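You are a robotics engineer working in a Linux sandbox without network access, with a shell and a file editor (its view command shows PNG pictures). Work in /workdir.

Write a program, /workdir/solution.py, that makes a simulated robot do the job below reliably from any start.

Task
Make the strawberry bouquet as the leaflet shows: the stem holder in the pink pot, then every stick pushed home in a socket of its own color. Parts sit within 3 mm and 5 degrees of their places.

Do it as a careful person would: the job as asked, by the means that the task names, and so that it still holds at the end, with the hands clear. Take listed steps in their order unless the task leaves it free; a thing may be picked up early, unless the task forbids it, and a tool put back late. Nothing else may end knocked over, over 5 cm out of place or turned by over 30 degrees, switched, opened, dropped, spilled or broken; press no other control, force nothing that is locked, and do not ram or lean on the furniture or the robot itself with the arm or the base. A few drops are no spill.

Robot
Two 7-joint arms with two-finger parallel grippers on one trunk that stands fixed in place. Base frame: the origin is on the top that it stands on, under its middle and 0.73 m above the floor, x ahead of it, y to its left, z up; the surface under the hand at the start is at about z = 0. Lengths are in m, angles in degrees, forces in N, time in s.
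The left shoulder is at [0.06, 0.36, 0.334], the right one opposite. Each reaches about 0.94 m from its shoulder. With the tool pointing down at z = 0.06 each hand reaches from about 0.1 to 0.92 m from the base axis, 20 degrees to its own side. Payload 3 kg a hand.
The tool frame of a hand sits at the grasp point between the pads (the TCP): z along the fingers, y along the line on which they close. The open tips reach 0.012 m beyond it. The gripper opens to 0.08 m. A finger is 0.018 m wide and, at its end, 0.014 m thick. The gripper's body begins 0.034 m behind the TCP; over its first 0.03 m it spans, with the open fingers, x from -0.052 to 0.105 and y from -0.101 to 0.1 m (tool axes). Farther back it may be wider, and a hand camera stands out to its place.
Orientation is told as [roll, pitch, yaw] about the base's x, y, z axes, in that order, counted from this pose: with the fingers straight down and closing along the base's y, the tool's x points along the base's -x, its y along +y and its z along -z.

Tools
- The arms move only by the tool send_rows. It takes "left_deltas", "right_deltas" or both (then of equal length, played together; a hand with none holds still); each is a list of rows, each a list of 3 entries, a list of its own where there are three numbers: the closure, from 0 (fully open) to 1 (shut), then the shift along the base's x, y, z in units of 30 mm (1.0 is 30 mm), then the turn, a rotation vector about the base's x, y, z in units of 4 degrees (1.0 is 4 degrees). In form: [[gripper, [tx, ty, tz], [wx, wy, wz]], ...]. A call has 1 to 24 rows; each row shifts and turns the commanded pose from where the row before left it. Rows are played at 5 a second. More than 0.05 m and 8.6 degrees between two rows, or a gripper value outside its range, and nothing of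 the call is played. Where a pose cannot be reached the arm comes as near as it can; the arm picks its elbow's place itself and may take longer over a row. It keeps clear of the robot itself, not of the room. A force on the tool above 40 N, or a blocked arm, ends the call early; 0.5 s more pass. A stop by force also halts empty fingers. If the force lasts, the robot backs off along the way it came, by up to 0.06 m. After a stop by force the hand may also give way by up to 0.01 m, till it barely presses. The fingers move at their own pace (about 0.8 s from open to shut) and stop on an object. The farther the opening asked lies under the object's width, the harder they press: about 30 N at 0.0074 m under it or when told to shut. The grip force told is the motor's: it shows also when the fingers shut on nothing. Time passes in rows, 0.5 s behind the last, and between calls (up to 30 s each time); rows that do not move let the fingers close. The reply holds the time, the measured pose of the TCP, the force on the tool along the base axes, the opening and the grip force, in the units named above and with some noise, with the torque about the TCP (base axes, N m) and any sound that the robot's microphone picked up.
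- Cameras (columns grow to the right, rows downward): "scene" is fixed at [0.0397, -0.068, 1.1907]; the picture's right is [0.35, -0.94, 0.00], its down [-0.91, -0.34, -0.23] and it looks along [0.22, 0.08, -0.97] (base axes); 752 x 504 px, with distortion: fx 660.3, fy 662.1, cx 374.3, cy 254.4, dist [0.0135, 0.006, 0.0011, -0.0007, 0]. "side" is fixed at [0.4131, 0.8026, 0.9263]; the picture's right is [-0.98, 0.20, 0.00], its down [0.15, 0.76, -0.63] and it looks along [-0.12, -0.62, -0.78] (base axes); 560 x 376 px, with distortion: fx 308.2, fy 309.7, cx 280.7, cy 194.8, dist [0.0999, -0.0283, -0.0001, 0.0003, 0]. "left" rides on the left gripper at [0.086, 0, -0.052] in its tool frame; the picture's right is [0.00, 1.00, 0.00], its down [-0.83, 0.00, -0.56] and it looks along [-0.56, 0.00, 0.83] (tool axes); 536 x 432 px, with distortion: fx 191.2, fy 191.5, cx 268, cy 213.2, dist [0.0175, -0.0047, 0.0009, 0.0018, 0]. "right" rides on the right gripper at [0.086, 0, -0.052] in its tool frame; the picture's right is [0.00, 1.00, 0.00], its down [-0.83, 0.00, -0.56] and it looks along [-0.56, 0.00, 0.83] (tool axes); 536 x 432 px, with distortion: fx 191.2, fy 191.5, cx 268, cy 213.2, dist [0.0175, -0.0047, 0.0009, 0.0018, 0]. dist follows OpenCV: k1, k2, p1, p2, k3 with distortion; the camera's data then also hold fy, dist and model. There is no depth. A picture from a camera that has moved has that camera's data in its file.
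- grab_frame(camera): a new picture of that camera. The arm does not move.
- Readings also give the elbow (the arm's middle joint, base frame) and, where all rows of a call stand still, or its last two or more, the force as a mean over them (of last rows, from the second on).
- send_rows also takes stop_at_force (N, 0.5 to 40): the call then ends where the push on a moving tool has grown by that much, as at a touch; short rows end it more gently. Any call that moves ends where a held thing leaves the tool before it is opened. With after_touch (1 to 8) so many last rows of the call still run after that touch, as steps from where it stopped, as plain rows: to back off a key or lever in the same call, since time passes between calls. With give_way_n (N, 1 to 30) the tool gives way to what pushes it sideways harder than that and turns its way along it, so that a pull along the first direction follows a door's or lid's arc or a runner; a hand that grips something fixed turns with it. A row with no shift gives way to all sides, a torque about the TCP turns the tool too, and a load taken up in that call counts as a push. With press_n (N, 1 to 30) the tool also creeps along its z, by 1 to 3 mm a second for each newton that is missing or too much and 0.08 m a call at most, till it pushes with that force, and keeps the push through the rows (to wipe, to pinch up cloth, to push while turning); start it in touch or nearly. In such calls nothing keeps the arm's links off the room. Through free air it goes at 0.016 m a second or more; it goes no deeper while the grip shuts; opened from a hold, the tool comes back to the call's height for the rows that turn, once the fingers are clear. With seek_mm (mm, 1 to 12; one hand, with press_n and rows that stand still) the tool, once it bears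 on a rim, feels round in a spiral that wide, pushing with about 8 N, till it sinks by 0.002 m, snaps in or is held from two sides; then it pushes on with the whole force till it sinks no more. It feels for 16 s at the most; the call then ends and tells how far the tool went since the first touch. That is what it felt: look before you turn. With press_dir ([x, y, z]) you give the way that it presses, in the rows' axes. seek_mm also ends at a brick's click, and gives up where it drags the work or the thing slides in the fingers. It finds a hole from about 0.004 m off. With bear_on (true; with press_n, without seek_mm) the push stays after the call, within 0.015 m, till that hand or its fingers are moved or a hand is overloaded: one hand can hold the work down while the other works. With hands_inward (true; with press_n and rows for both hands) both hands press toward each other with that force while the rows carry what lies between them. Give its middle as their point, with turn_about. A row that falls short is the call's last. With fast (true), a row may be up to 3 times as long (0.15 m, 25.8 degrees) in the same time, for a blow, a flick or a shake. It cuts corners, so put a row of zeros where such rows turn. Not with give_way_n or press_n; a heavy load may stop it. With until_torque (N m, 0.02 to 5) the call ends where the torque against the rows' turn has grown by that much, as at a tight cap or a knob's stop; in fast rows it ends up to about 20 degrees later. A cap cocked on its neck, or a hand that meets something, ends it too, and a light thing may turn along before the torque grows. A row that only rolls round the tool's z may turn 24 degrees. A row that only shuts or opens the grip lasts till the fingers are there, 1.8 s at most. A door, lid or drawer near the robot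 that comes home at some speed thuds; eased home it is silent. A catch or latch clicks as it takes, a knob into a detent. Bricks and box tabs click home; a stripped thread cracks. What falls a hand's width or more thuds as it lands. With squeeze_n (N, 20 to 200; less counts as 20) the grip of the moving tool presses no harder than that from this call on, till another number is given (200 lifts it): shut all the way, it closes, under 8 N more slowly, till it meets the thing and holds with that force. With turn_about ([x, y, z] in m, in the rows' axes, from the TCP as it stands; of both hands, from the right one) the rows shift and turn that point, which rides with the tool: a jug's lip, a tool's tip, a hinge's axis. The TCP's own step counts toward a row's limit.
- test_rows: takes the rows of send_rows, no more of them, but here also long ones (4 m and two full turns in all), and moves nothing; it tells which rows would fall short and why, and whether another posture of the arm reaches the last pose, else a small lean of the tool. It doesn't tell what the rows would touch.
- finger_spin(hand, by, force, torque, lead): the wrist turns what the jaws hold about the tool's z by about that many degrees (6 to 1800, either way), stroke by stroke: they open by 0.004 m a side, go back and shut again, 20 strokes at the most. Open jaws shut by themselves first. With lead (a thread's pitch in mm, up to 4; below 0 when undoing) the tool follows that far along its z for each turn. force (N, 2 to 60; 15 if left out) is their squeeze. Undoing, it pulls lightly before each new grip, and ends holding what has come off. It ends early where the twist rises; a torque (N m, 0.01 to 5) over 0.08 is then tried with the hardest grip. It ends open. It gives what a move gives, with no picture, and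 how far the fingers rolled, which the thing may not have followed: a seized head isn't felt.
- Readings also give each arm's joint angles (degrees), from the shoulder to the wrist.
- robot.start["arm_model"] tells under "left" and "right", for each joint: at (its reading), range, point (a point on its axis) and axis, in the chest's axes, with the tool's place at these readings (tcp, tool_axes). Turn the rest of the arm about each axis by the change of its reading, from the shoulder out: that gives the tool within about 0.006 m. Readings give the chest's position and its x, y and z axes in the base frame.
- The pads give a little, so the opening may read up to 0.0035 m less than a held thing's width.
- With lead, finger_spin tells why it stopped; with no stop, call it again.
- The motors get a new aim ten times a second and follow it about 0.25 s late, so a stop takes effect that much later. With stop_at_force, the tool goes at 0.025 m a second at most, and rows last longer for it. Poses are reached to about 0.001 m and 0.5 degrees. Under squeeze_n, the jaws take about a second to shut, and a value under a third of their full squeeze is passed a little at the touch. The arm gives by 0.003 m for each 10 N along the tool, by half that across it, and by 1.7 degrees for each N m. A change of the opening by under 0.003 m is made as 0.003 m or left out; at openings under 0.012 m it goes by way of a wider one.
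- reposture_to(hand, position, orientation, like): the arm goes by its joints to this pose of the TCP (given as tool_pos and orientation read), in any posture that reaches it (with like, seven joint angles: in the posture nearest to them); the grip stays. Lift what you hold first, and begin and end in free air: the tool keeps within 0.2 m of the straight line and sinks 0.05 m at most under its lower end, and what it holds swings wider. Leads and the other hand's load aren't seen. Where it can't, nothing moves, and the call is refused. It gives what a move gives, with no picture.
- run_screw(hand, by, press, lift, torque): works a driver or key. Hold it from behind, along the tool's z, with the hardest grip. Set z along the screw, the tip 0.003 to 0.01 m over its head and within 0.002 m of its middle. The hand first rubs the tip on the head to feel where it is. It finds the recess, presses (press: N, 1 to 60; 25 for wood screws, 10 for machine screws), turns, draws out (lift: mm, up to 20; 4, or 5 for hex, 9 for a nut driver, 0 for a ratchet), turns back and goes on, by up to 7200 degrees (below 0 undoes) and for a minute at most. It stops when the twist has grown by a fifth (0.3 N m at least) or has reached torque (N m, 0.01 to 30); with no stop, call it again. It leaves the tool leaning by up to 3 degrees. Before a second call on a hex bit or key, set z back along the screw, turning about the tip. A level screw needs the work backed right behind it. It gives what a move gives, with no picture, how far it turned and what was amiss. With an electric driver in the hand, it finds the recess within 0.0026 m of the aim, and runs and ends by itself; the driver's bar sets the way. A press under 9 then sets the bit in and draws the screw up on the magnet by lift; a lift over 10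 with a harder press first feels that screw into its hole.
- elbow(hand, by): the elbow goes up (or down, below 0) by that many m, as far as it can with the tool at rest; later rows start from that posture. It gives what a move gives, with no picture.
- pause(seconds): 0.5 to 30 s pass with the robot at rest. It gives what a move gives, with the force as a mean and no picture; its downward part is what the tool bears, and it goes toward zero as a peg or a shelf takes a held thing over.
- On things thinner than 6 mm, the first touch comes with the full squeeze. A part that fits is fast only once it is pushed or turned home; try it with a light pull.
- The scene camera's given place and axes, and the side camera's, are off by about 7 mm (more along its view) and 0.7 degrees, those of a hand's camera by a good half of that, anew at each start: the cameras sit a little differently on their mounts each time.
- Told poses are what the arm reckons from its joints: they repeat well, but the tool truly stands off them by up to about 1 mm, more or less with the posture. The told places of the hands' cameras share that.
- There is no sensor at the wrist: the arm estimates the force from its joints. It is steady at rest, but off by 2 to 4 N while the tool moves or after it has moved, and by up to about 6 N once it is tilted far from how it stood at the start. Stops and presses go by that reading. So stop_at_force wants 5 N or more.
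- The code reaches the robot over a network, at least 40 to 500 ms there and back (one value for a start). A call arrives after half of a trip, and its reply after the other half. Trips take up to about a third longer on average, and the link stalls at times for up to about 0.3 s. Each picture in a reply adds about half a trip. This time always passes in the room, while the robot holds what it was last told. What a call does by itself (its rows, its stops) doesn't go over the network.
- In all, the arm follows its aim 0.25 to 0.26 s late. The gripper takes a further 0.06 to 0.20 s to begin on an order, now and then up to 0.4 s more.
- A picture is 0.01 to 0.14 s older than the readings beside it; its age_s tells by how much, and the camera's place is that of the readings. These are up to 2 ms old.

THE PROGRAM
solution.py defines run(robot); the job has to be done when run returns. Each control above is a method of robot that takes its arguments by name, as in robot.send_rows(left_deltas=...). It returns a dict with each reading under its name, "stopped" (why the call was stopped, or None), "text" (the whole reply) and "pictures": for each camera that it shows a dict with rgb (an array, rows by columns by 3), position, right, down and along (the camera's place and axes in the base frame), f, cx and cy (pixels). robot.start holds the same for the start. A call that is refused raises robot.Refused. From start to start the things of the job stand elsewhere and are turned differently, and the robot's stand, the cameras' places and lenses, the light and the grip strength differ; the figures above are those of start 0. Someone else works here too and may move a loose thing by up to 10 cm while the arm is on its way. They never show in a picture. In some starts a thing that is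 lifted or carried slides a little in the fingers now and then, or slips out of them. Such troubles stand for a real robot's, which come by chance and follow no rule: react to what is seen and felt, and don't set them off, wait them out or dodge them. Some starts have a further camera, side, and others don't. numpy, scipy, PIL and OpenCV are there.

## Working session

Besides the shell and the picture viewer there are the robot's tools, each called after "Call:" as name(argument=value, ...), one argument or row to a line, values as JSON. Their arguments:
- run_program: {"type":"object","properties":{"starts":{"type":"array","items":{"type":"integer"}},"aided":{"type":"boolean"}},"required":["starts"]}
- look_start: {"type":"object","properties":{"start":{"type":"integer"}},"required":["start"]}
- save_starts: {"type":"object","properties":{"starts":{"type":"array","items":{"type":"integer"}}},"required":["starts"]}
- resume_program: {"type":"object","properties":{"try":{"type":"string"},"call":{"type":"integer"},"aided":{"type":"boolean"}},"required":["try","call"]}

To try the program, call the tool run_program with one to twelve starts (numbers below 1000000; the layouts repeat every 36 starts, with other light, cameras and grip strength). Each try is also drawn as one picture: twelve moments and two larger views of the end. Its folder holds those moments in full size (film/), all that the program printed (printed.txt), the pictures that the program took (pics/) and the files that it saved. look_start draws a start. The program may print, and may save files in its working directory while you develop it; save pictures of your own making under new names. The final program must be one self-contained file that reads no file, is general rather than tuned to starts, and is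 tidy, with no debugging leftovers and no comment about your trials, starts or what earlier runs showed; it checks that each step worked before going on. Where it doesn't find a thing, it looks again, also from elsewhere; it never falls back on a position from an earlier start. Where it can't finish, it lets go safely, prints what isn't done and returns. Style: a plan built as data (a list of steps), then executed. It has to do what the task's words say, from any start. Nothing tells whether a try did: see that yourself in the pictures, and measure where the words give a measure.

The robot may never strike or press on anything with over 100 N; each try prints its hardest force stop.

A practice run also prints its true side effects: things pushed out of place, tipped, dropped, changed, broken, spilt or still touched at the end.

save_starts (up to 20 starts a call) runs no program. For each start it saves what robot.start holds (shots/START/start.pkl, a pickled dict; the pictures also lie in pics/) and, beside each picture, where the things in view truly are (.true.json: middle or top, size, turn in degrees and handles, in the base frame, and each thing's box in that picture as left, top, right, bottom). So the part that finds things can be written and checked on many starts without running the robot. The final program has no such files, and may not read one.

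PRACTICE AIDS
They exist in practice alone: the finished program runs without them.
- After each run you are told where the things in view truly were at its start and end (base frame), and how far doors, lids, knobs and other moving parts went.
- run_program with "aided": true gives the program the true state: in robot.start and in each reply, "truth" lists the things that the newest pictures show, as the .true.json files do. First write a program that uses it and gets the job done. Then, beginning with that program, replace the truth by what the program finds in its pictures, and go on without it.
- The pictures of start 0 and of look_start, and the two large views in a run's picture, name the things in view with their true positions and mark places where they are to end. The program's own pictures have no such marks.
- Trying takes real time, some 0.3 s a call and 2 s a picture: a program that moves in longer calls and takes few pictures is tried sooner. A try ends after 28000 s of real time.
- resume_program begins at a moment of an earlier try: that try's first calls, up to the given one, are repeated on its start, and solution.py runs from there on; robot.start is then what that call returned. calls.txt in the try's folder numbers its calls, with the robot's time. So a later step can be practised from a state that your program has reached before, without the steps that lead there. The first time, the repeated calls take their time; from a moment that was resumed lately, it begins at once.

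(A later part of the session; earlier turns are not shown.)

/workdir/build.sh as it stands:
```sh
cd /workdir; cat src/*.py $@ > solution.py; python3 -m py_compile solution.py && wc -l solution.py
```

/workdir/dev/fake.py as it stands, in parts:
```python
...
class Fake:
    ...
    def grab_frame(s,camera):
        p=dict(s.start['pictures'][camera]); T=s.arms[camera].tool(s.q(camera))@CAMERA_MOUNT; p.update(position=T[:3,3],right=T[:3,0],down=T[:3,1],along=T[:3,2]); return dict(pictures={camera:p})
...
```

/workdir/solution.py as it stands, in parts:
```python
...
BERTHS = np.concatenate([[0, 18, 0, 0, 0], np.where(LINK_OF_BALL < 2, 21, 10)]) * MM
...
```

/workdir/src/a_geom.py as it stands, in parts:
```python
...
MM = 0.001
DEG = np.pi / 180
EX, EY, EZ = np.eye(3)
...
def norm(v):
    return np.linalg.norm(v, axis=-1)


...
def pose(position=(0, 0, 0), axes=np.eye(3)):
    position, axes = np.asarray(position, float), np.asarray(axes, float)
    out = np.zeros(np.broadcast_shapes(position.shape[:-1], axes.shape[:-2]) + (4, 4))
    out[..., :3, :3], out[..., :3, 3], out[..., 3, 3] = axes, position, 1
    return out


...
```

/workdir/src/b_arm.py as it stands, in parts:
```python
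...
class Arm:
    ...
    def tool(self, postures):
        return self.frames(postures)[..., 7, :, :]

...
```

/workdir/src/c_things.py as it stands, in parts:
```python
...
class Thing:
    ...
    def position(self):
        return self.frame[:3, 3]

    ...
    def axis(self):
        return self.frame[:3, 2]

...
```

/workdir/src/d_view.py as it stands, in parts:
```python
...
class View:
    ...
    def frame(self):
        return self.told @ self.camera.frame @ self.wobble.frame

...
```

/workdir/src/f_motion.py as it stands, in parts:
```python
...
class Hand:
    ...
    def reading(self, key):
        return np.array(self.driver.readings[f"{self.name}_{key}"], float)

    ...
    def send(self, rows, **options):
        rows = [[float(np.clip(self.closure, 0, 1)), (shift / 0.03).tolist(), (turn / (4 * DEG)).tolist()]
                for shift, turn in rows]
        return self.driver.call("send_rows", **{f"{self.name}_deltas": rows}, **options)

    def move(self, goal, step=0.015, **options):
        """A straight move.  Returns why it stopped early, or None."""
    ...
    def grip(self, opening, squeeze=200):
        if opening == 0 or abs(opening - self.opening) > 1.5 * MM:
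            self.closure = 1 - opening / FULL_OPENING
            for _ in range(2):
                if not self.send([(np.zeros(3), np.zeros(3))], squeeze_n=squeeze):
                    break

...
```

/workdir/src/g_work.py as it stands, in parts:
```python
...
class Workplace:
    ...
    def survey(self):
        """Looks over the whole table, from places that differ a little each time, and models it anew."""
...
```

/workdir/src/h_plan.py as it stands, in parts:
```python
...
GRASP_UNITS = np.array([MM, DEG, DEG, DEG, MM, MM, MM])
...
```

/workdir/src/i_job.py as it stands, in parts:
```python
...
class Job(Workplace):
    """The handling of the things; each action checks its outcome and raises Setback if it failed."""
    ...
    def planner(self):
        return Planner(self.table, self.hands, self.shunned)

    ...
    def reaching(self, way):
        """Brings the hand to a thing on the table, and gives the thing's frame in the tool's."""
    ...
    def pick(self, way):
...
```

Call:
run_program(
  starts=[13,193],
  aided=true,
)

```text
start 13: the program ran to its end; ended at 143 s after 81 calls; force stops 0; side effects: posy pink5 is still touched; picture: runs/048_start13/film.png
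truly, at the start (base frame, m): pink pot middle [0.331, -0.04, 0.038], turned -90.0 degrees; stem holder middle [0.449, 0.11, 0.028], turned -90.0 degrees; gold strawberry skewer middle [0.334, -0.297, 0.077], turned 119.0 degrees; white strawberry skewer middle [0.208, -0.195, 0.022], turned 32.0 degrees; white strawberry skewer middle [0.275, -0.295, 0.077], turned 16.0 degrees; white strawberry skewer middle [0.275, -0.355, 0.077], turned -63.0 degrees; white strawberry skewer middle [0.309, -0.188, 0.026], turned 173.0 degrees; pink strawberry skewer middle [0.27, 0.329, 0.063], turned -114.0 degrees; pink strawberry skewer middle [0.27, 0.269, 0.063], turned -98.0 degrees; pink strawberry skewer middle [0.27, 0.21, 0.063], turned 148.0 degrees; pink strawberry skewer middle [0.22, 0.11, 0.023], turned -105.0 degrees; pink strawberry skewer middle [0.465, 0.386, 0.023], turned 92.0 degrees; pink strawberry skewer middle [0.351, 0.267, 0.064], turned 40.0 degrees; pink strawberry skewer middle [0.331, 0.209, 0.063], turned -84.0 degrees; pink strawberry skewer middle [0.354, 0.084, 0.021], turned 145.0 degrees; chocolate heart pick middle [0.333, -0.354, 0.084], turned 90.0 degrees
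truly, at the end (base frame, m): pink pot middle [0.331, -0.04, 0.038], turned -90.0 degrees; stem holder middle [0.453, 0.109, 0.028], turned -90.0 degrees; gold strawberry skewer middle [0.334, -0.297, 0.077], turned 119.0 degrees; white strawberry skewer middle [0.208, -0.195, 0.022], turned 32.0 degrees; white strawberry skewer middle [0.275, -0.295, 0.077], turned 16.0 degrees; white strawberry skewer middle [0.275, -0.355, 0.077], turned -63.0 degrees; white strawberry skewer middle [0.309, -0.188, 0.026], turned 173.0 degrees; pink strawberry skewer middle [0.262, 0.334, 0.063], turned -167.0 degrees; pink strawberry skewer middle [0.262, 0.274, 0.063], turned -123.0 degrees; pink strawberry skewer middle [0.263, 0.213, 0.063], turned 172.0 degrees; pink strawberry skewer middle [0.22, 0.11, 0.023], turned -105.0 degrees; pink strawberry skewer middle [0.465, 0.386, 0.023], turned 92.0 degrees; pink strawberry skewer middle [0.367, 0.271, 0.071], turned 81.0 degrees; pink strawberry skewer middle [0.326, 0.215, 0.063], turned -8.0 degrees; pink strawberry skewer middle [0.352, 0.083, 0.023], turned 133.0 degrees; chocolate heart pick middle [0.333, -0.354, 0.084], turned 90.0 degrees
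variant shaft
left [ 38. -59.   8.  -1.   5.  -1.   5.] [-0.91 -0.12 -0.4 ]
in [347. 269.  54.] [ 0.5 -1.7 -0.9] 13.9 [351, 267, 64]0 [331, 209, 63]1 [270, 269, 63]2 
shut [346. 268.  55.] [-0.2 -3.7  3.1] 3.6 [351, 269, 63]0 [352, 269, 63]1 [334, 210, 63]2 
up [346. 268.  63.] [-0.3  0.4 -4.2] 3.6 [351, 269, 66]1 [336, 212, 66]3 [335, 212, 66]4 
wait [346. 268.  64.] [-2.5  0.6 -5.6] 0.0 [356, 266, 72]1 [327, 207, 70]5 [325, 207, 70]6 
rockY [347. 269.  63.] [ 1.4 -7.2 -2.5] 0.0 [357, 267, 70]1 [357, 267, 71]1 [324, 211, 69]6 the held thing left the tool; the comman
rockY [348. 269.  64.] [ 0.8 -3.4 -4.8] 0.0 [360, 273, 81]8 [361, 274, 82]9 [315, 215, 76]11 
rockX [347. 268.  64.] [ 0.4 -1.1  0.1] 0.0 [367, 271, 70]46 [326, 215, 63]3 [262, 274, 63]2 
rockX [347. 269.  63.] [ 1.1 -1.1 -2.1] 0.0 [367, 271, 70]46 [326, 215, 63]3 [262, 274, 63]2 
twist [347. 268.  63.] [-0.3 -0.9 -1.6] 0.0 [367, 271, 70]46 [326, 215, 63]3 [262, 274, 63]2 
twist [347. 269.  64.] [-0.3 -2.2 -1.3] 0.0 [367, 271, 71]46 [326, 215, 63]3 [262, 274, 63]2 
rockY [347. 268.  63.] [-1.3  0.3 -0.4] 0.0 [367, 271, 70]46 [326, 215, 63]3 [262, 274, 63]2 
rockY [347. 269.  64.] [-0.6 -2.6 -1.4] 0.0 [367, 271, 71]46 [326, 215, 63]3 [262, 274, 63]2

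start 193: the program ran to its end; ended at 161 s after 76 calls; force stops 0; side effects: none; picture: runs/048_start193/film.png
truly, at the start (base frame, m): pink pot middle [0.331, -0.04, 0.038], turned -90.0 degrees; stem holder middle [0.449, 0.11, 0.028], turned -90.0 degrees; gold strawberry skewer middle [0.334, -0.297, 0.077], turned 119.0 degrees; white strawberry skewer middle [0.208, -0.195, 0.022], turned 32.0 degrees; white strawberry skewer middle [0.275, -0.295, 0.077], turned 16.0 degrees; white strawberry skewer middle [0.275, -0.355, 0.077], turned -63.0 degrees; white strawberry skewer middle [0.309, -0.188, 0.026], turned 173.0 degrees; pink strawberry skewer middle [0.27, 0.329, 0.063], turned -114.0 degrees; pink strawberry skewer middle [0.27, 0.269, 0.063], turned -98.0 degrees; pink strawberry skewer middle [0.27, 0.21, 0.063], turned 148.0 degrees; pink strawberry skewer middle [0.22, 0.11, 0.023], turned -105.0 degrees; pink strawberry skewer middle [0.465, 0.386, 0.023], turned 92.0 degrees; pink strawberry skewer middle [0.351, 0.267, 0.064], turned 40.0 degrees; pink strawberry skewer middle [0.331, 0.209, 0.063], turned -84.0 degrees; pink strawberry skewer middle [0.354, 0.084, 0.021], turned 145.0 degrees; chocolate heart pick middle [0.333, -0.354, 0.084], turned 90.0 degrees
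truly, at the end (base frame, m): pink pot middle [0.331, -0.04, 0.038], turned -90.0 degrees; stem holder middle [0.449, 0.11, 0.028], turned -90.0 degrees; gold strawberry skewer middle [0.334, -0.297, 0.077], turned 119.0 degrees; white strawberry skewer middle [0.208, -0.195, 0.022], turned 32.0 degrees; white strawberry skewer middle [0.275, -0.295, 0.077], turned 16.0 degrees; white strawberry skewer middle [0.275, -0.355, 0.077], turned -63.0 degrees; white strawberry skewer middle [0.309, -0.188, 0.026], turned 173.0 degrees; pink strawberry skewer middle [0.225, 0.31, 0.063], turned -114.0 degrees; pink strawberry skewer middle [0.236, 0.254, 0.063], turned -113.0 degrees; pink strawberry skewer middle [0.248, 0.195, 0.063], turned -179.0 degrees; pink strawberry skewer middle [0.219, 0.106, 0.023], turned -113.0 degrees; pink strawberry skewer middle [0.465, 0.386, 0.023], turned 92.0 degrees; pink strawberry skewer middle [0.317, 0.265, 0.063], turned 51.0 degrees; pink strawberry skewer middle [0.308, 0.205, 0.063], turned -44.0 degrees; pink strawberry skewer middle [0.355, 0.078, 0.019], turned 138.0 degrees; chocolate heart pick middle [0.333, -0.354, 0.084], turned 90.0 degrees
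variant head
right [  0.   0. 165.   0.   4.   0.   8.] [ 0.06 -0.15 -0.99]
in [352. 268.  95.] [ 0.2 -1.3  0.8] 51.0 [351, 267, 64]0 [331, 209, 63]1 [270, 269, 63]2 
shut [353. 267.  95.] [ 3.4 -4.7  3.5] 31.9 [350, 266, 71]5 [349, 266, 71]5 [329, 211, 70]5 
up [352. 268. 105.] [ 0.4 -1.6 -5.5] 31.9 [346, 265, 81]12 [342, 265, 83]12 [326, 207, 79]13 
wait [352. 268. 105.] [ 0.  -0.8 -0.6] 0.3 [325, 264, 63]1 [317, 205, 63]2 [245, 255, 63]3 
rockY [353. 267. 105.] [ 0.  -2.2 -1.8] 0.3 [325, 264, 63]1 [317, 205, 63]2 [245, 255, 63]3  the held thing left the tool; the comma
rockY [352. 268. 105.] [-0.8 -1.  -0.4] 0.3 [322, 264, 63]1 [312, 203, 63]2 [241, 255, 63]3 
rockX [352. 267. 106.] [ 0.7 -0.2 -0.5] 0.3 [322, 264, 63]1 [312, 203, 63]2 [241, 255, 63]3 
rockX [352. 267. 106.] [-0.5 -0.4 -0.7] 0.3 [322, 264, 63]1 [312, 203, 63]2 [241, 255, 63]3 
twist [353. 268. 105.] [-0.5 -2.   0.6] 0.3 [322, 264, 63]1 [312, 203, 63]2 [241, 255, 63]3 
twist [353. 267. 106.] [-0.3 -0.9 -2.4] 0.3 [322, 264, 63]1 [312, 203, 63]2 [241, 255, 63]3 
rockY [353. 267. 105.] [ 0.4 -1.4 -1.3] 0.3 [317, 265, 63]1 [309, 205, 63]0 [236, 254, 63]3 
rockY [352. 267. 106.] [ 0.  -0.5 -1.4] 0.3 [317, 265, 63]1 [308, 205, 63]0 [236, 254, 63]3
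```

```bash
cd /workdir && rm -f /tmp/exp_lock && cat > dev/x_wedge2.py <<'E'

import os
def run(robot):
    try: os.close(os.open('/tmp/exp_lock', os.O_CREAT | os.O_EXCL)); variant = 'x'
    except OSError: variant = 'y'
    job = Job(robot); job.survey(); print('variant', variant)
    stick = min(job.table.sticks, key=lambda s: norm(s.position - [.352, .268, .092]))
    way = job.planner.pick(stick, lambda hand, g: 200 * ~g.on_head + 30 * np.abs(g.settings[:, 1]) + 20 * (1 - np.abs((stick.frame @ g.tool)[:, int(variant == 'y'), 1])))
    hand = way.hand
    print(hand.name, (way.grasp.settings / GRASP_UNITS).round(), way.tool[:3, 1].round(2), way.tool[:3, 2].round(2))
    def look(tag, why=None):
        t = robot.grab_frame(camera=hand.name)['truth']
        P = {tuple(x['centre']): (x.get('tilt'), round(x.get('turn', 0))) for x in t if x['name'].startswith('pink straw') and x['centre'][2] > .05}
        c = sorted(P, key=lambda p: norm(np.array(p[:2]) - hand.tool[:2, 3]))
        print(tag, (hand.tool[:3, 3] * 1e3).round(), hand.reading('force'), round(hand.opening * 1e3, 1), *[f"{[round(v * 1e3) for v in p]}{P[p]}".replace(' ', '') for p in c[:2]], (why or '')[30:70])
        return (c[1][2] if len(c) > 1 else .063)
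    with job.reaching(way) as frame:
        pass
    hand.move(hand.tool @ pose(EZ * 6 * MM))
    look('in'); hand.grip(0, 20); z = look('shut')
    Z = np.zeros(3)
    for k in range(12):
        if z < .0645: hand.send([(EZ * MM, Z)] * 3)
        ax = hand.tool[:3, 2] * 12 * DEG
        why = hand.send(([(Z, ax)] * 2 + [(Z, -ax)] * 4 + [(Z, ax)] * 2) * 3)
        z = look('tw', why)
        if hand.opening < .01: break
E
bash build.sh dev/x_wedge2.py
```

```text
2695 solution.py
```

Call:
run_program(
  starts=[13,193],
  aided=true,
)

```text
start 13: the program ran to its end; ended at 108 s after 64 calls; force stops 0; side effects: none; picture: runs/049_start13/film.png
truly, at the start (base frame, m): pink pot middle [0.331, -0.04, 0.038], turned -90.0 degrees; stem holder middle [0.449, 0.11, 0.028], turned -90.0 degrees; gold strawberry skewer middle [0.334, -0.297, 0.077], turned 119.0 degrees; white strawberry skewer middle [0.208, -0.195, 0.022], turned 32.0 degrees; white strawberry skewer middle [0.275, -0.295, 0.077], turned 16.0 degrees; white strawberry skewer middle [0.275, -0.355, 0.077], turned -63.0 degrees; white strawberry skewer middle [0.309, -0.188, 0.026], turned 173.0 degrees; pink strawberry skewer middle [0.27, 0.329, 0.063], turned -114.0 degrees; pink strawberry skewer middle [0.27, 0.269, 0.063], turned -98.0 degrees; pink strawberry skewer middle [0.27, 0.21, 0.063], turned 148.0 degrees; pink strawberry skewer middle [0.22, 0.11, 0.023], turned -105.0 degrees; pink strawberry skewer middle [0.465, 0.386, 0.023], turned 92.0 degrees; pink strawberry skewer middle [0.351, 0.267, 0.064], turned 40.0 degrees; pink strawberry skewer middle [0.331, 0.209, 0.063], turned -84.0 degrees; pink strawberry skewer middle [0.354, 0.084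, 0.021], turned 145.0 degrees; chocolate heart pick middle [0.333, -0.354, 0.084], turned 90.0 degrees
truly, at the end (base frame, m): pink pot middle [0.331, -0.04, 0.038], turned -90.0 degrees; stem holder middle [0.475, 0.088, 0.028], turned -88.0 degrees; gold strawberry skewer middle [0.334, -0.297, 0.077], turned 119.0 degrees; white strawberry skewer middle [0.208, -0.195, 0.022], turned 32.0 degrees; white strawberry skewer middle [0.275, -0.295, 0.077], turned 16.0 degrees; white strawberry skewer middle [0.275, -0.355, 0.077], turned -63.0 degrees; white strawberry skewer middle [0.309, -0.188, 0.026], turned 173.0 degrees; pink strawberry skewer middle [0.27, 0.267, 0.063], turned -153.0 degrees; pink strawberry skewer middle [0.305, 0.219, 0.063], turned -155.0 degrees; pink strawberry skewer middle [0.344, 0.171, 0.063], turned 29.0 degrees; pink strawberry skewer middle [0.22, 0.11, 0.023], turned -105.0 degrees; pink strawberry skewer middle [0.465, 0.386, 0.023], turned 92.0 degrees; pink strawberry skewer middle [0.375, 0.265, 0.063], turned 76.0 degrees; pink strawberry skewer middle [0.391, 0.207, 0.063], turned 70.0 degrees; pink strawberry skewer middle [0.393, 0.053, 0.025], turned 140.0 degrees; chocolate heart pick middle [0.333, -0.354, 0.084], turned 90.0 degrees
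variant y
right [  0.   0. 195.   0.   4.   0.   5.] [ 0.26 -0.97 -0.03] [-0.09  0.01 -1.  ]
in [347. 269.  88.] [0.5 1.5 1.2] 44.9 [351,268,64](0,0) [330,210,63](1,0) 
shut [347. 267.  87.] [  0.  -11.    5.7] 32.7 [351,268,63](2,0) [336,211,63](2,0) 
tw [347. 268.  88.] [ 0.9 -1.3 -3.6] 32.7 [353,269,65](6,0) [339,210,65](1,0) 
tw [346. 268.  88.] [-2.4  4.5 -7.4] 32.7 [353,269,65](6,0) [336,212,65](3,0) 
tw [347. 268.  88.] [-1.   8.7 -8.9] 32.7 [352,268,65](7,0) [336,210,65](2,0) 
tw [347. 268.  88.] [-4.   6.4 -7.5] 31.7 [350,270,64](3,0) [369,211,64](2,0) 
tw [347. 268.  92.] [-0.1 -0.1 -0.3] 14.9 [372,268,63](1,0) [303,221,63](2,0) : the held thing left the tool; the comm
tw [347. 268.  95.] [-0.2 -1.7 -0.5] 0.0 [375,265,63](1,0) [305,219,63](3,0)

start 193: the program ran to its end; ended at 79 s after 50 calls; force stops 0; side effects: posy pink5 is still touched; picture: runs/049_start193/film.png
truly, at the start (base frame, m): pink pot middle [0.331, -0.04, 0.038], turned -90.0 degrees; stem holder middle [0.449, 0.11, 0.028], turned -90.0 degrees; gold strawberry skewer middle [0.334, -0.297, 0.077], turned 119.0 degrees; white strawberry skewer middle [0.208, -0.195, 0.022], turned 32.0 degrees; white strawberry skewer middle [0.275, -0.295, 0.077], turned 16.0 degrees; white strawberry skewer middle [0.275, -0.355, 0.077], turned -63.0 degrees; white strawberry skewer middle [0.309, -0.188, 0.026], turned 173.0 degrees; pink strawberry skewer middle [0.27, 0.329, 0.063], turned -114.0 degrees; pink strawberry skewer middle [0.27, 0.269, 0.063], turned -98.0 degrees; pink strawberry skewer middle [0.27, 0.21, 0.063], turned 148.0 degrees; pink strawberry skewer middle [0.22, 0.11, 0.023], turned -105.0 degrees; pink strawberry skewer middle [0.465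, 0.386, 0.023], turned 92.0 degrees; pink strawberry skewer middle [0.351, 0.267, 0.064], turned 40.0 degrees; pink strawberry skewer middle [0.331, 0.209, 0.063], turned -84.0 degrees; pink strawberry skewer middle [0.354, 0.084, 0.021], turned 145.0 degrees; chocolate heart pick middle [0.333, -0.354, 0.084], turned 90.0 degrees
truly, at the end (base frame, m): pink pot middle [0.331, -0.04, 0.038], turned -90.0 degrees; stem holder middle [0.449, 0.11, 0.028], turned -90.0 degrees; gold strawberry skewer middle [0.334, -0.297, 0.077], turned 119.0 degrees; white strawberry skewer middle [0.208, -0.195, 0.022], turned 32.0 degrees; white strawberry skewer middle [0.275, -0.295, 0.077], turned 16.0 degrees; white strawberry skewer middle [0.275, -0.355, 0.077], turned -63.0 degrees; white strawberry skewer middle [0.309, -0.188, 0.026], turned 173.0 degrees; pink strawberry skewer middle [0.292, 0.321, 0.063], turned -141.0 degrees; pink strawberry skewer middle [0.272, 0.264, 0.063], turned -119.0 degrees; pink strawberry skewer middle [0.254, 0.206, 0.063], turned 151.0 degrees; pink strawberry skewer middle [0.217, 0.107, 0.023], turned -103.0 degrees; pink strawberry skewer middle [0.465, 0.386, 0.023], turned 92.0 degrees; pink strawberry skewer middle [0.347, 0.238, 0.063], turned 22.0 degrees; pink strawberry skewer middle [0.311, 0.189, 0.063], turned -95.0 degrees; pink strawberry skewer middle [0.353, 0.086, 0.023], turned 143.0 degrees; chocolate heart pick middle [0.333, -0.354, 0.084], turned 90.0 degrees
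variant x
right [ 0.  0. 75.  0.  4.  0.  8.] [-1.   -0.04 -0.05] [ 0.06 -0.33 -0.94]
in [351. 267.  89.] [-1.3 -0.7  1.8] 51.0 [351,267,64](0,0) [331,209,63](1,0) 
shut [352. 267.  89.] [ 1.9  2.3 -1.5] 33.9 [351,265,63](1,0) [328,210,63](1,0) 
tw [351. 266.  90.] [-1.6 -1.9 -0.4] 5.0 [347,238,63](2,0) [272,264,63](1,0)  the held thing left the tool; the comma
```

```bash
cd /workdir && rm -f /tmp/exp_lock && cat > dev/x_wedge2.py <<'E'

import os
def run(robot):
    try: os.close(os.open('/tmp/exp_lock', os.O_CREAT | os.O_EXCL)); variant = 'x'
    except OSError: variant = 'y'
    job = Job(robot); job.survey(); print('variant', variant)
    stick = min(job.table.sticks, key=lambda s: norm(s.position - [.352, .268, .092]))
    print(stick.position.round(3), stick.axis.round(2), bool(stick.rack), stick.standing)
    stick.frame = pose(stick.position); stick.hinge = np.zeros(3) if stick.hinge is not None else None
    way = job.planner.pick(stick, lambda hand, g: 200 * g.on_head + 20 * (1 - np.abs((stick.frame @ g.tool)[:, int(variant == 'y'), 1])) + 1000 * g.settings[:, 4])
    hand = way.hand
    print(hand.name, (way.grasp.settings / GRASP_UNITS).round(), way.tool[:3, 1].round(2), way.tool[:3, 2].round(2))
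    def look(tag, why=None):
        t = robot.grab_frame(camera='scene')['truth'] + robot.grab_frame(camera=hand.name)['truth']
        P = {tuple(x['centre']): x.get('tilt') for x in t if x['name'].startswith('pink straw') and x['centre'][2] > .05}
        c = [min(P, key=lambda p: norm(np.array(p[:2]) - q)) for q in (hand.tool[:2, 3], [.33, .2], [.26, .27])]
        print(tag, (hand.tool[:3, 3] * 1e3).round(), hand.reading('force'), round(hand.opening * 1e3, 1), *[f"{[round(v * 1e3) for v in p]}{P[p]}".replace(' ', '') for p in c], (why or '')[30:70])
        return c[1][2]
    with job.reaching(way) as frame:
        pass
    look('in'); hand.grip(0, 30); z = look('shut')
    Z = np.zeros(3)
    for k in range(12):
        if z < .0655: hand.send([(EZ * MM, Z)] * 4)
        about = (np.array([.351, .267, .022]) - hand.tool[:3, 3]) * [0, 0, 1] + (hand.tool[:3, :3] @ frame[:3, 3]) * [1, 1, 0]
        ax = EY * 3 * DEG
        why = hand.send(([(Z, ax)] * 2 + [(Z, -ax)] * 4 + [(Z, ax)] * 2) * 3, turn_about=about.tolist())
        z = look('rock', why)
        if hand.opening < .0005: break
E
bash build.sh dev/x_wedge2.py
```

```text
2697 solution.py
```

Call:
run_program(
  starts=[13,193],
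  aided=true,
)

```text
start 13: the program ran to its end; ended at 145 s after 91 calls; force stops 0; side effects: posy pink5 is still touched; picture: runs/050_start13/film.png
truly, at the start (base frame, m): pink pot middle [0.331, -0.04, 0.038], turned -90.0 degrees; stem holder middle [0.449, 0.11, 0.028], turned -90.0 degrees; gold strawberry skewer middle [0.334, -0.297, 0.077], turned 119.0 degrees; white strawberry skewer middle [0.208, -0.195, 0.022], turned 32.0 degrees; white strawberry skewer middle [0.275, -0.295, 0.077], turned 16.0 degrees; white strawberry skewer middle [0.275, -0.355, 0.077], turned -63.0 degrees; white strawberry skewer middle [0.309, -0.188, 0.026], turned 173.0 degrees; pink strawberry skewer middle [0.27, 0.329, 0.063], turned -114.0 degrees; pink strawberry skewer middle [0.27, 0.269, 0.063], turned -98.0 degrees; pink strawberry skewer middle [0.27, 0.21, 0.063], turned 148.0 degrees; pink strawberry skewer middle [0.22, 0.11, 0.023], turned -105.0 degrees; pink strawberry skewer middle [0.465, 0.386, 0.023], turned 92.0 degrees; pink strawberry skewer middle [0.351, 0.267, 0.064], turned 40.0 degrees; pink strawberry skewer middle [0.331, 0.209, 0.063], turned -84.0 degrees; pink strawberry skewer middle [0.354, 0.084, 0.021], turned 145.0 degrees; chocolate heart pick middle [0.333, -0.354, 0.084], turned 90.0 degrees
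truly, at the end (base frame, m): pink pot middle [0.331, -0.04, 0.038], turned -90.0 degrees; stem holder middle [0.449, 0.11, 0.028], turned -90.0 degrees; gold strawberry skewer middle [0.334, -0.297, 0.077], turned 119.0 degrees; white strawberry skewer middle [0.208, -0.195, 0.022], turned 32.0 degrees; white strawberry skewer middle [0.275, -0.295, 0.077], turned 16.0 degrees; white strawberry skewer middle [0.275, -0.355, 0.077], turned -63.0 degrees; white strawberry skewer middle [0.309, -0.188, 0.026], turned 173.0 degrees; pink strawberry skewer middle [0.27, 0.336, 0.065], turned -59.0 degrees; pink strawberry skewer middle [0.267, 0.278, 0.065], turned -128.0 degrees; pink strawberry skewer middle [0.266, 0.217, 0.065], turned 143.0 degrees; pink strawberry skewer middle [0.22, 0.11, 0.023], turned -105.0 degrees; pink strawberry skewer middle [0.465, 0.386, 0.023], turned 92.0 degrees; pink strawberry skewer middle [0.353, 0.27, 0.07], turned 37.0 degrees; pink strawberry skewer middle [0.324, 0.214, 0.069], turned 37.0 degrees; pink strawberry skewer middle [0.354, 0.082, 0.023], turned 143.0 degrees; chocolate heart pick middle [0.333, -0.354, 0.084], turned 90.0 degrees
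variant y
[0.342 0.271 0.091] [0.13 0.   0.99] True True
left [ 40. -70.   0.   0.   2.   0.   9.] [0. 1. 0.] [-0.94  0.   -0.34]
in [352. 270.  52.] [ 0.8 -1.9 -0.9] 22.1 [351,267,64]0 [331,209,63]1 [270,269,63]2 
shut [352. 270.  52.] [-3.5  0.8  1.4] 3.0 [353,269,63]1 [335,210,63]2 [272,270,63]3 
rock [352. 270.  56.] [5.3 2.6 2.2] 3.6 [355,270,63]0 [332,213,63]0 [275,274,63]2 
rock [352. 270.  60.] [2.3 3.2 2.6] 3.6 [355,270,63]0 [330,214,63]1 [274,277,63]1 
rock [352. 270.  62.] [ 1.7 -1.4 -5.1] 4.0 [354,270,66]2 [329,214,66]3 [271,276,64]4 
rock [351. 270.  63.] [ 5.7  2.4 -3.8] 3.6 [354,270,66]3 [328,212,66]3 [271,276,64]4 
rock [352. 271.  64.] [ -8.7  -6.4 -12.2] 3.6 [354,270,66]3 [327,215,66]4 [270,279,64]4 
rock [351. 270.  63.] [-1.8  0.  -4.5] 3.6 [353,270,66]3 [329,214,66]3 [271,274,64]2 
rock [351. 269.  63.] [ 5.5  1.9 -3.8] 3.6 [354,269,67]3 [327,214,66]4 [269,276,64]3 
rock [351. 270.  63.] [-1.1 -1.4 -4.7] 3.6 [353,270,66]4 [328,214,66]3 [268,274,64]4 
rock [351. 270.  63.] [-4.5 -5.5 -7.5] 4.0 [353,269,66]4 [326,212,66]4 [269,275,64]3 
rock [351. 270.  63.] [-0.8 -0.5 -4.6] 3.6 [353,270,66]3 [325,214,65]4 [268,276,64]4 
rock [352. 270.  67.] [ 3.9  3.9 -2.8] 4.0 [354,269,71]6 [327,212,69]6 [267,271,65]6 
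rock [352. 270.  67.] [ 3.3 -0.1 -5.2] 4.0 [354,270,70]6 [325,214,69]5 [267,277,65]6

start 193: the program ran to its end; ended at 80 s after 51 calls; force stops 0; side effects: none; picture: runs/050_start193/film.png
truly, at the start (base frame, m): pink pot middle [0.331, -0.04, 0.038], turned -90.0 degrees; stem holder middle [0.449, 0.11, 0.028], turned -90.0 degrees; gold strawberry skewer middle [0.334, -0.297, 0.077], turned 119.0 degrees; white strawberry skewer middle [0.208, -0.195, 0.022], turned 32.0 degrees; white strawberry skewer middle [0.275, -0.295, 0.077], turned 16.0 degrees; white strawberry skewer middle [0.275, -0.355, 0.077], turned -63.0 degrees; white strawberry skewer middle [0.309, -0.188, 0.026], turned 173.0 degrees; pink strawberry skewer middle [0.27, 0.329, 0.063], turned -114.0 degrees; pink strawberry skewer middle [0.27, 0.269, 0.063], turned -98.0 degrees; pink strawberry skewer middle [0.27, 0.21, 0.063], turned 148.0 degrees; pink strawberry skewer middle [0.22, 0.11, 0.023], turned -105.0 degrees; pink strawberry skewer middle [0.465, 0.386, 0.023], turned 92.0 degrees; pink strawberry skewer middle [0.351, 0.267, 0.064], turned 40.0 degrees; pink strawberry skewer middle [0.331, 0.209, 0.063], turned -84.0 degrees; pink strawberry skewer middle [0.354, 0.084, 0.021], turned 145.0 degrees; chocolate heart pick middle [0.333, -0.354, 0.084], turned 90.0 degrees
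truly, at the end (base frame, m): pink pot middle [0.331, -0.04, 0.038], turned -90.0 degrees; stem holder middle [0.451, 0.109, 0.028], turned -90.0 degrees; gold strawberry skewer middle [0.334, -0.297, 0.077], turned 119.0 degrees; white strawberry skewer middle [0.208, -0.195, 0.022], turned 32.0 degrees; white strawberry skewer middle [0.275, -0.295, 0.077], turned 16.0 degrees; white strawberry skewer middle [0.275, -0.355, 0.077], turned -63.0 degrees; white strawberry skewer middle [0.309, -0.188, 0.026], turned 173.0 degrees; pink strawberry skewer middle [0.268, 0.324, 0.063], turned -130.0 degrees; pink strawberry skewer middle [0.283, 0.266, 0.063], turned -88.0 degrees; pink strawberry skewer middle [0.296, 0.206, 0.063], turned -158.0 degrees; pink strawberry skewer middle [0.22, 0.11, 0.023], turned -105.0 degrees; pink strawberry skewer middle [0.465, 0.386, 0.023], turned 92.0 degrees; pink strawberry skewer middle [0.362, 0.28, 0.063], turned 43.0 degrees; pink strawberry skewer middle [0.355, 0.221, 0.063], turned -34.0 degrees; pink strawberry skewer middle [0.353, 0.082, 0.023], turned 143.0 degrees; chocolate heart pick middle [0.333, -0.354, 0.084], turned 90.0 degrees
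variant x
[0.352 0.268 0.093] [ 0.02 -0.03  1.  ] False False
left [ 40. -70.  45.   0.   2.   0.   9.] [-0.71  0.71  0.  ] [-0.66 -0.66 -0.34]
in [351. 272.  54.] [-3.1 -0.4  3.8] 22.4 [351,267,64]0 [331,209,63]1 [270,269,63]2 
shut [352. 273.  54.] [-1.6  3.7  5.9] 3.9 [351,272,63]0 [336,213,63]0 [270,269,63]0 
rock [354. 273.  58.] [-2.8 -0.5  4.4] 0.0 [362,280,63]0 [355,221,63]1 [283,266,63]3  the held thing left the tool; the comma
```

```bash
cd /workdir && bash build.sh && cmp solution.py backup/final_candidate_2.py && echo same
```

```text
2668 solution.py
same
```

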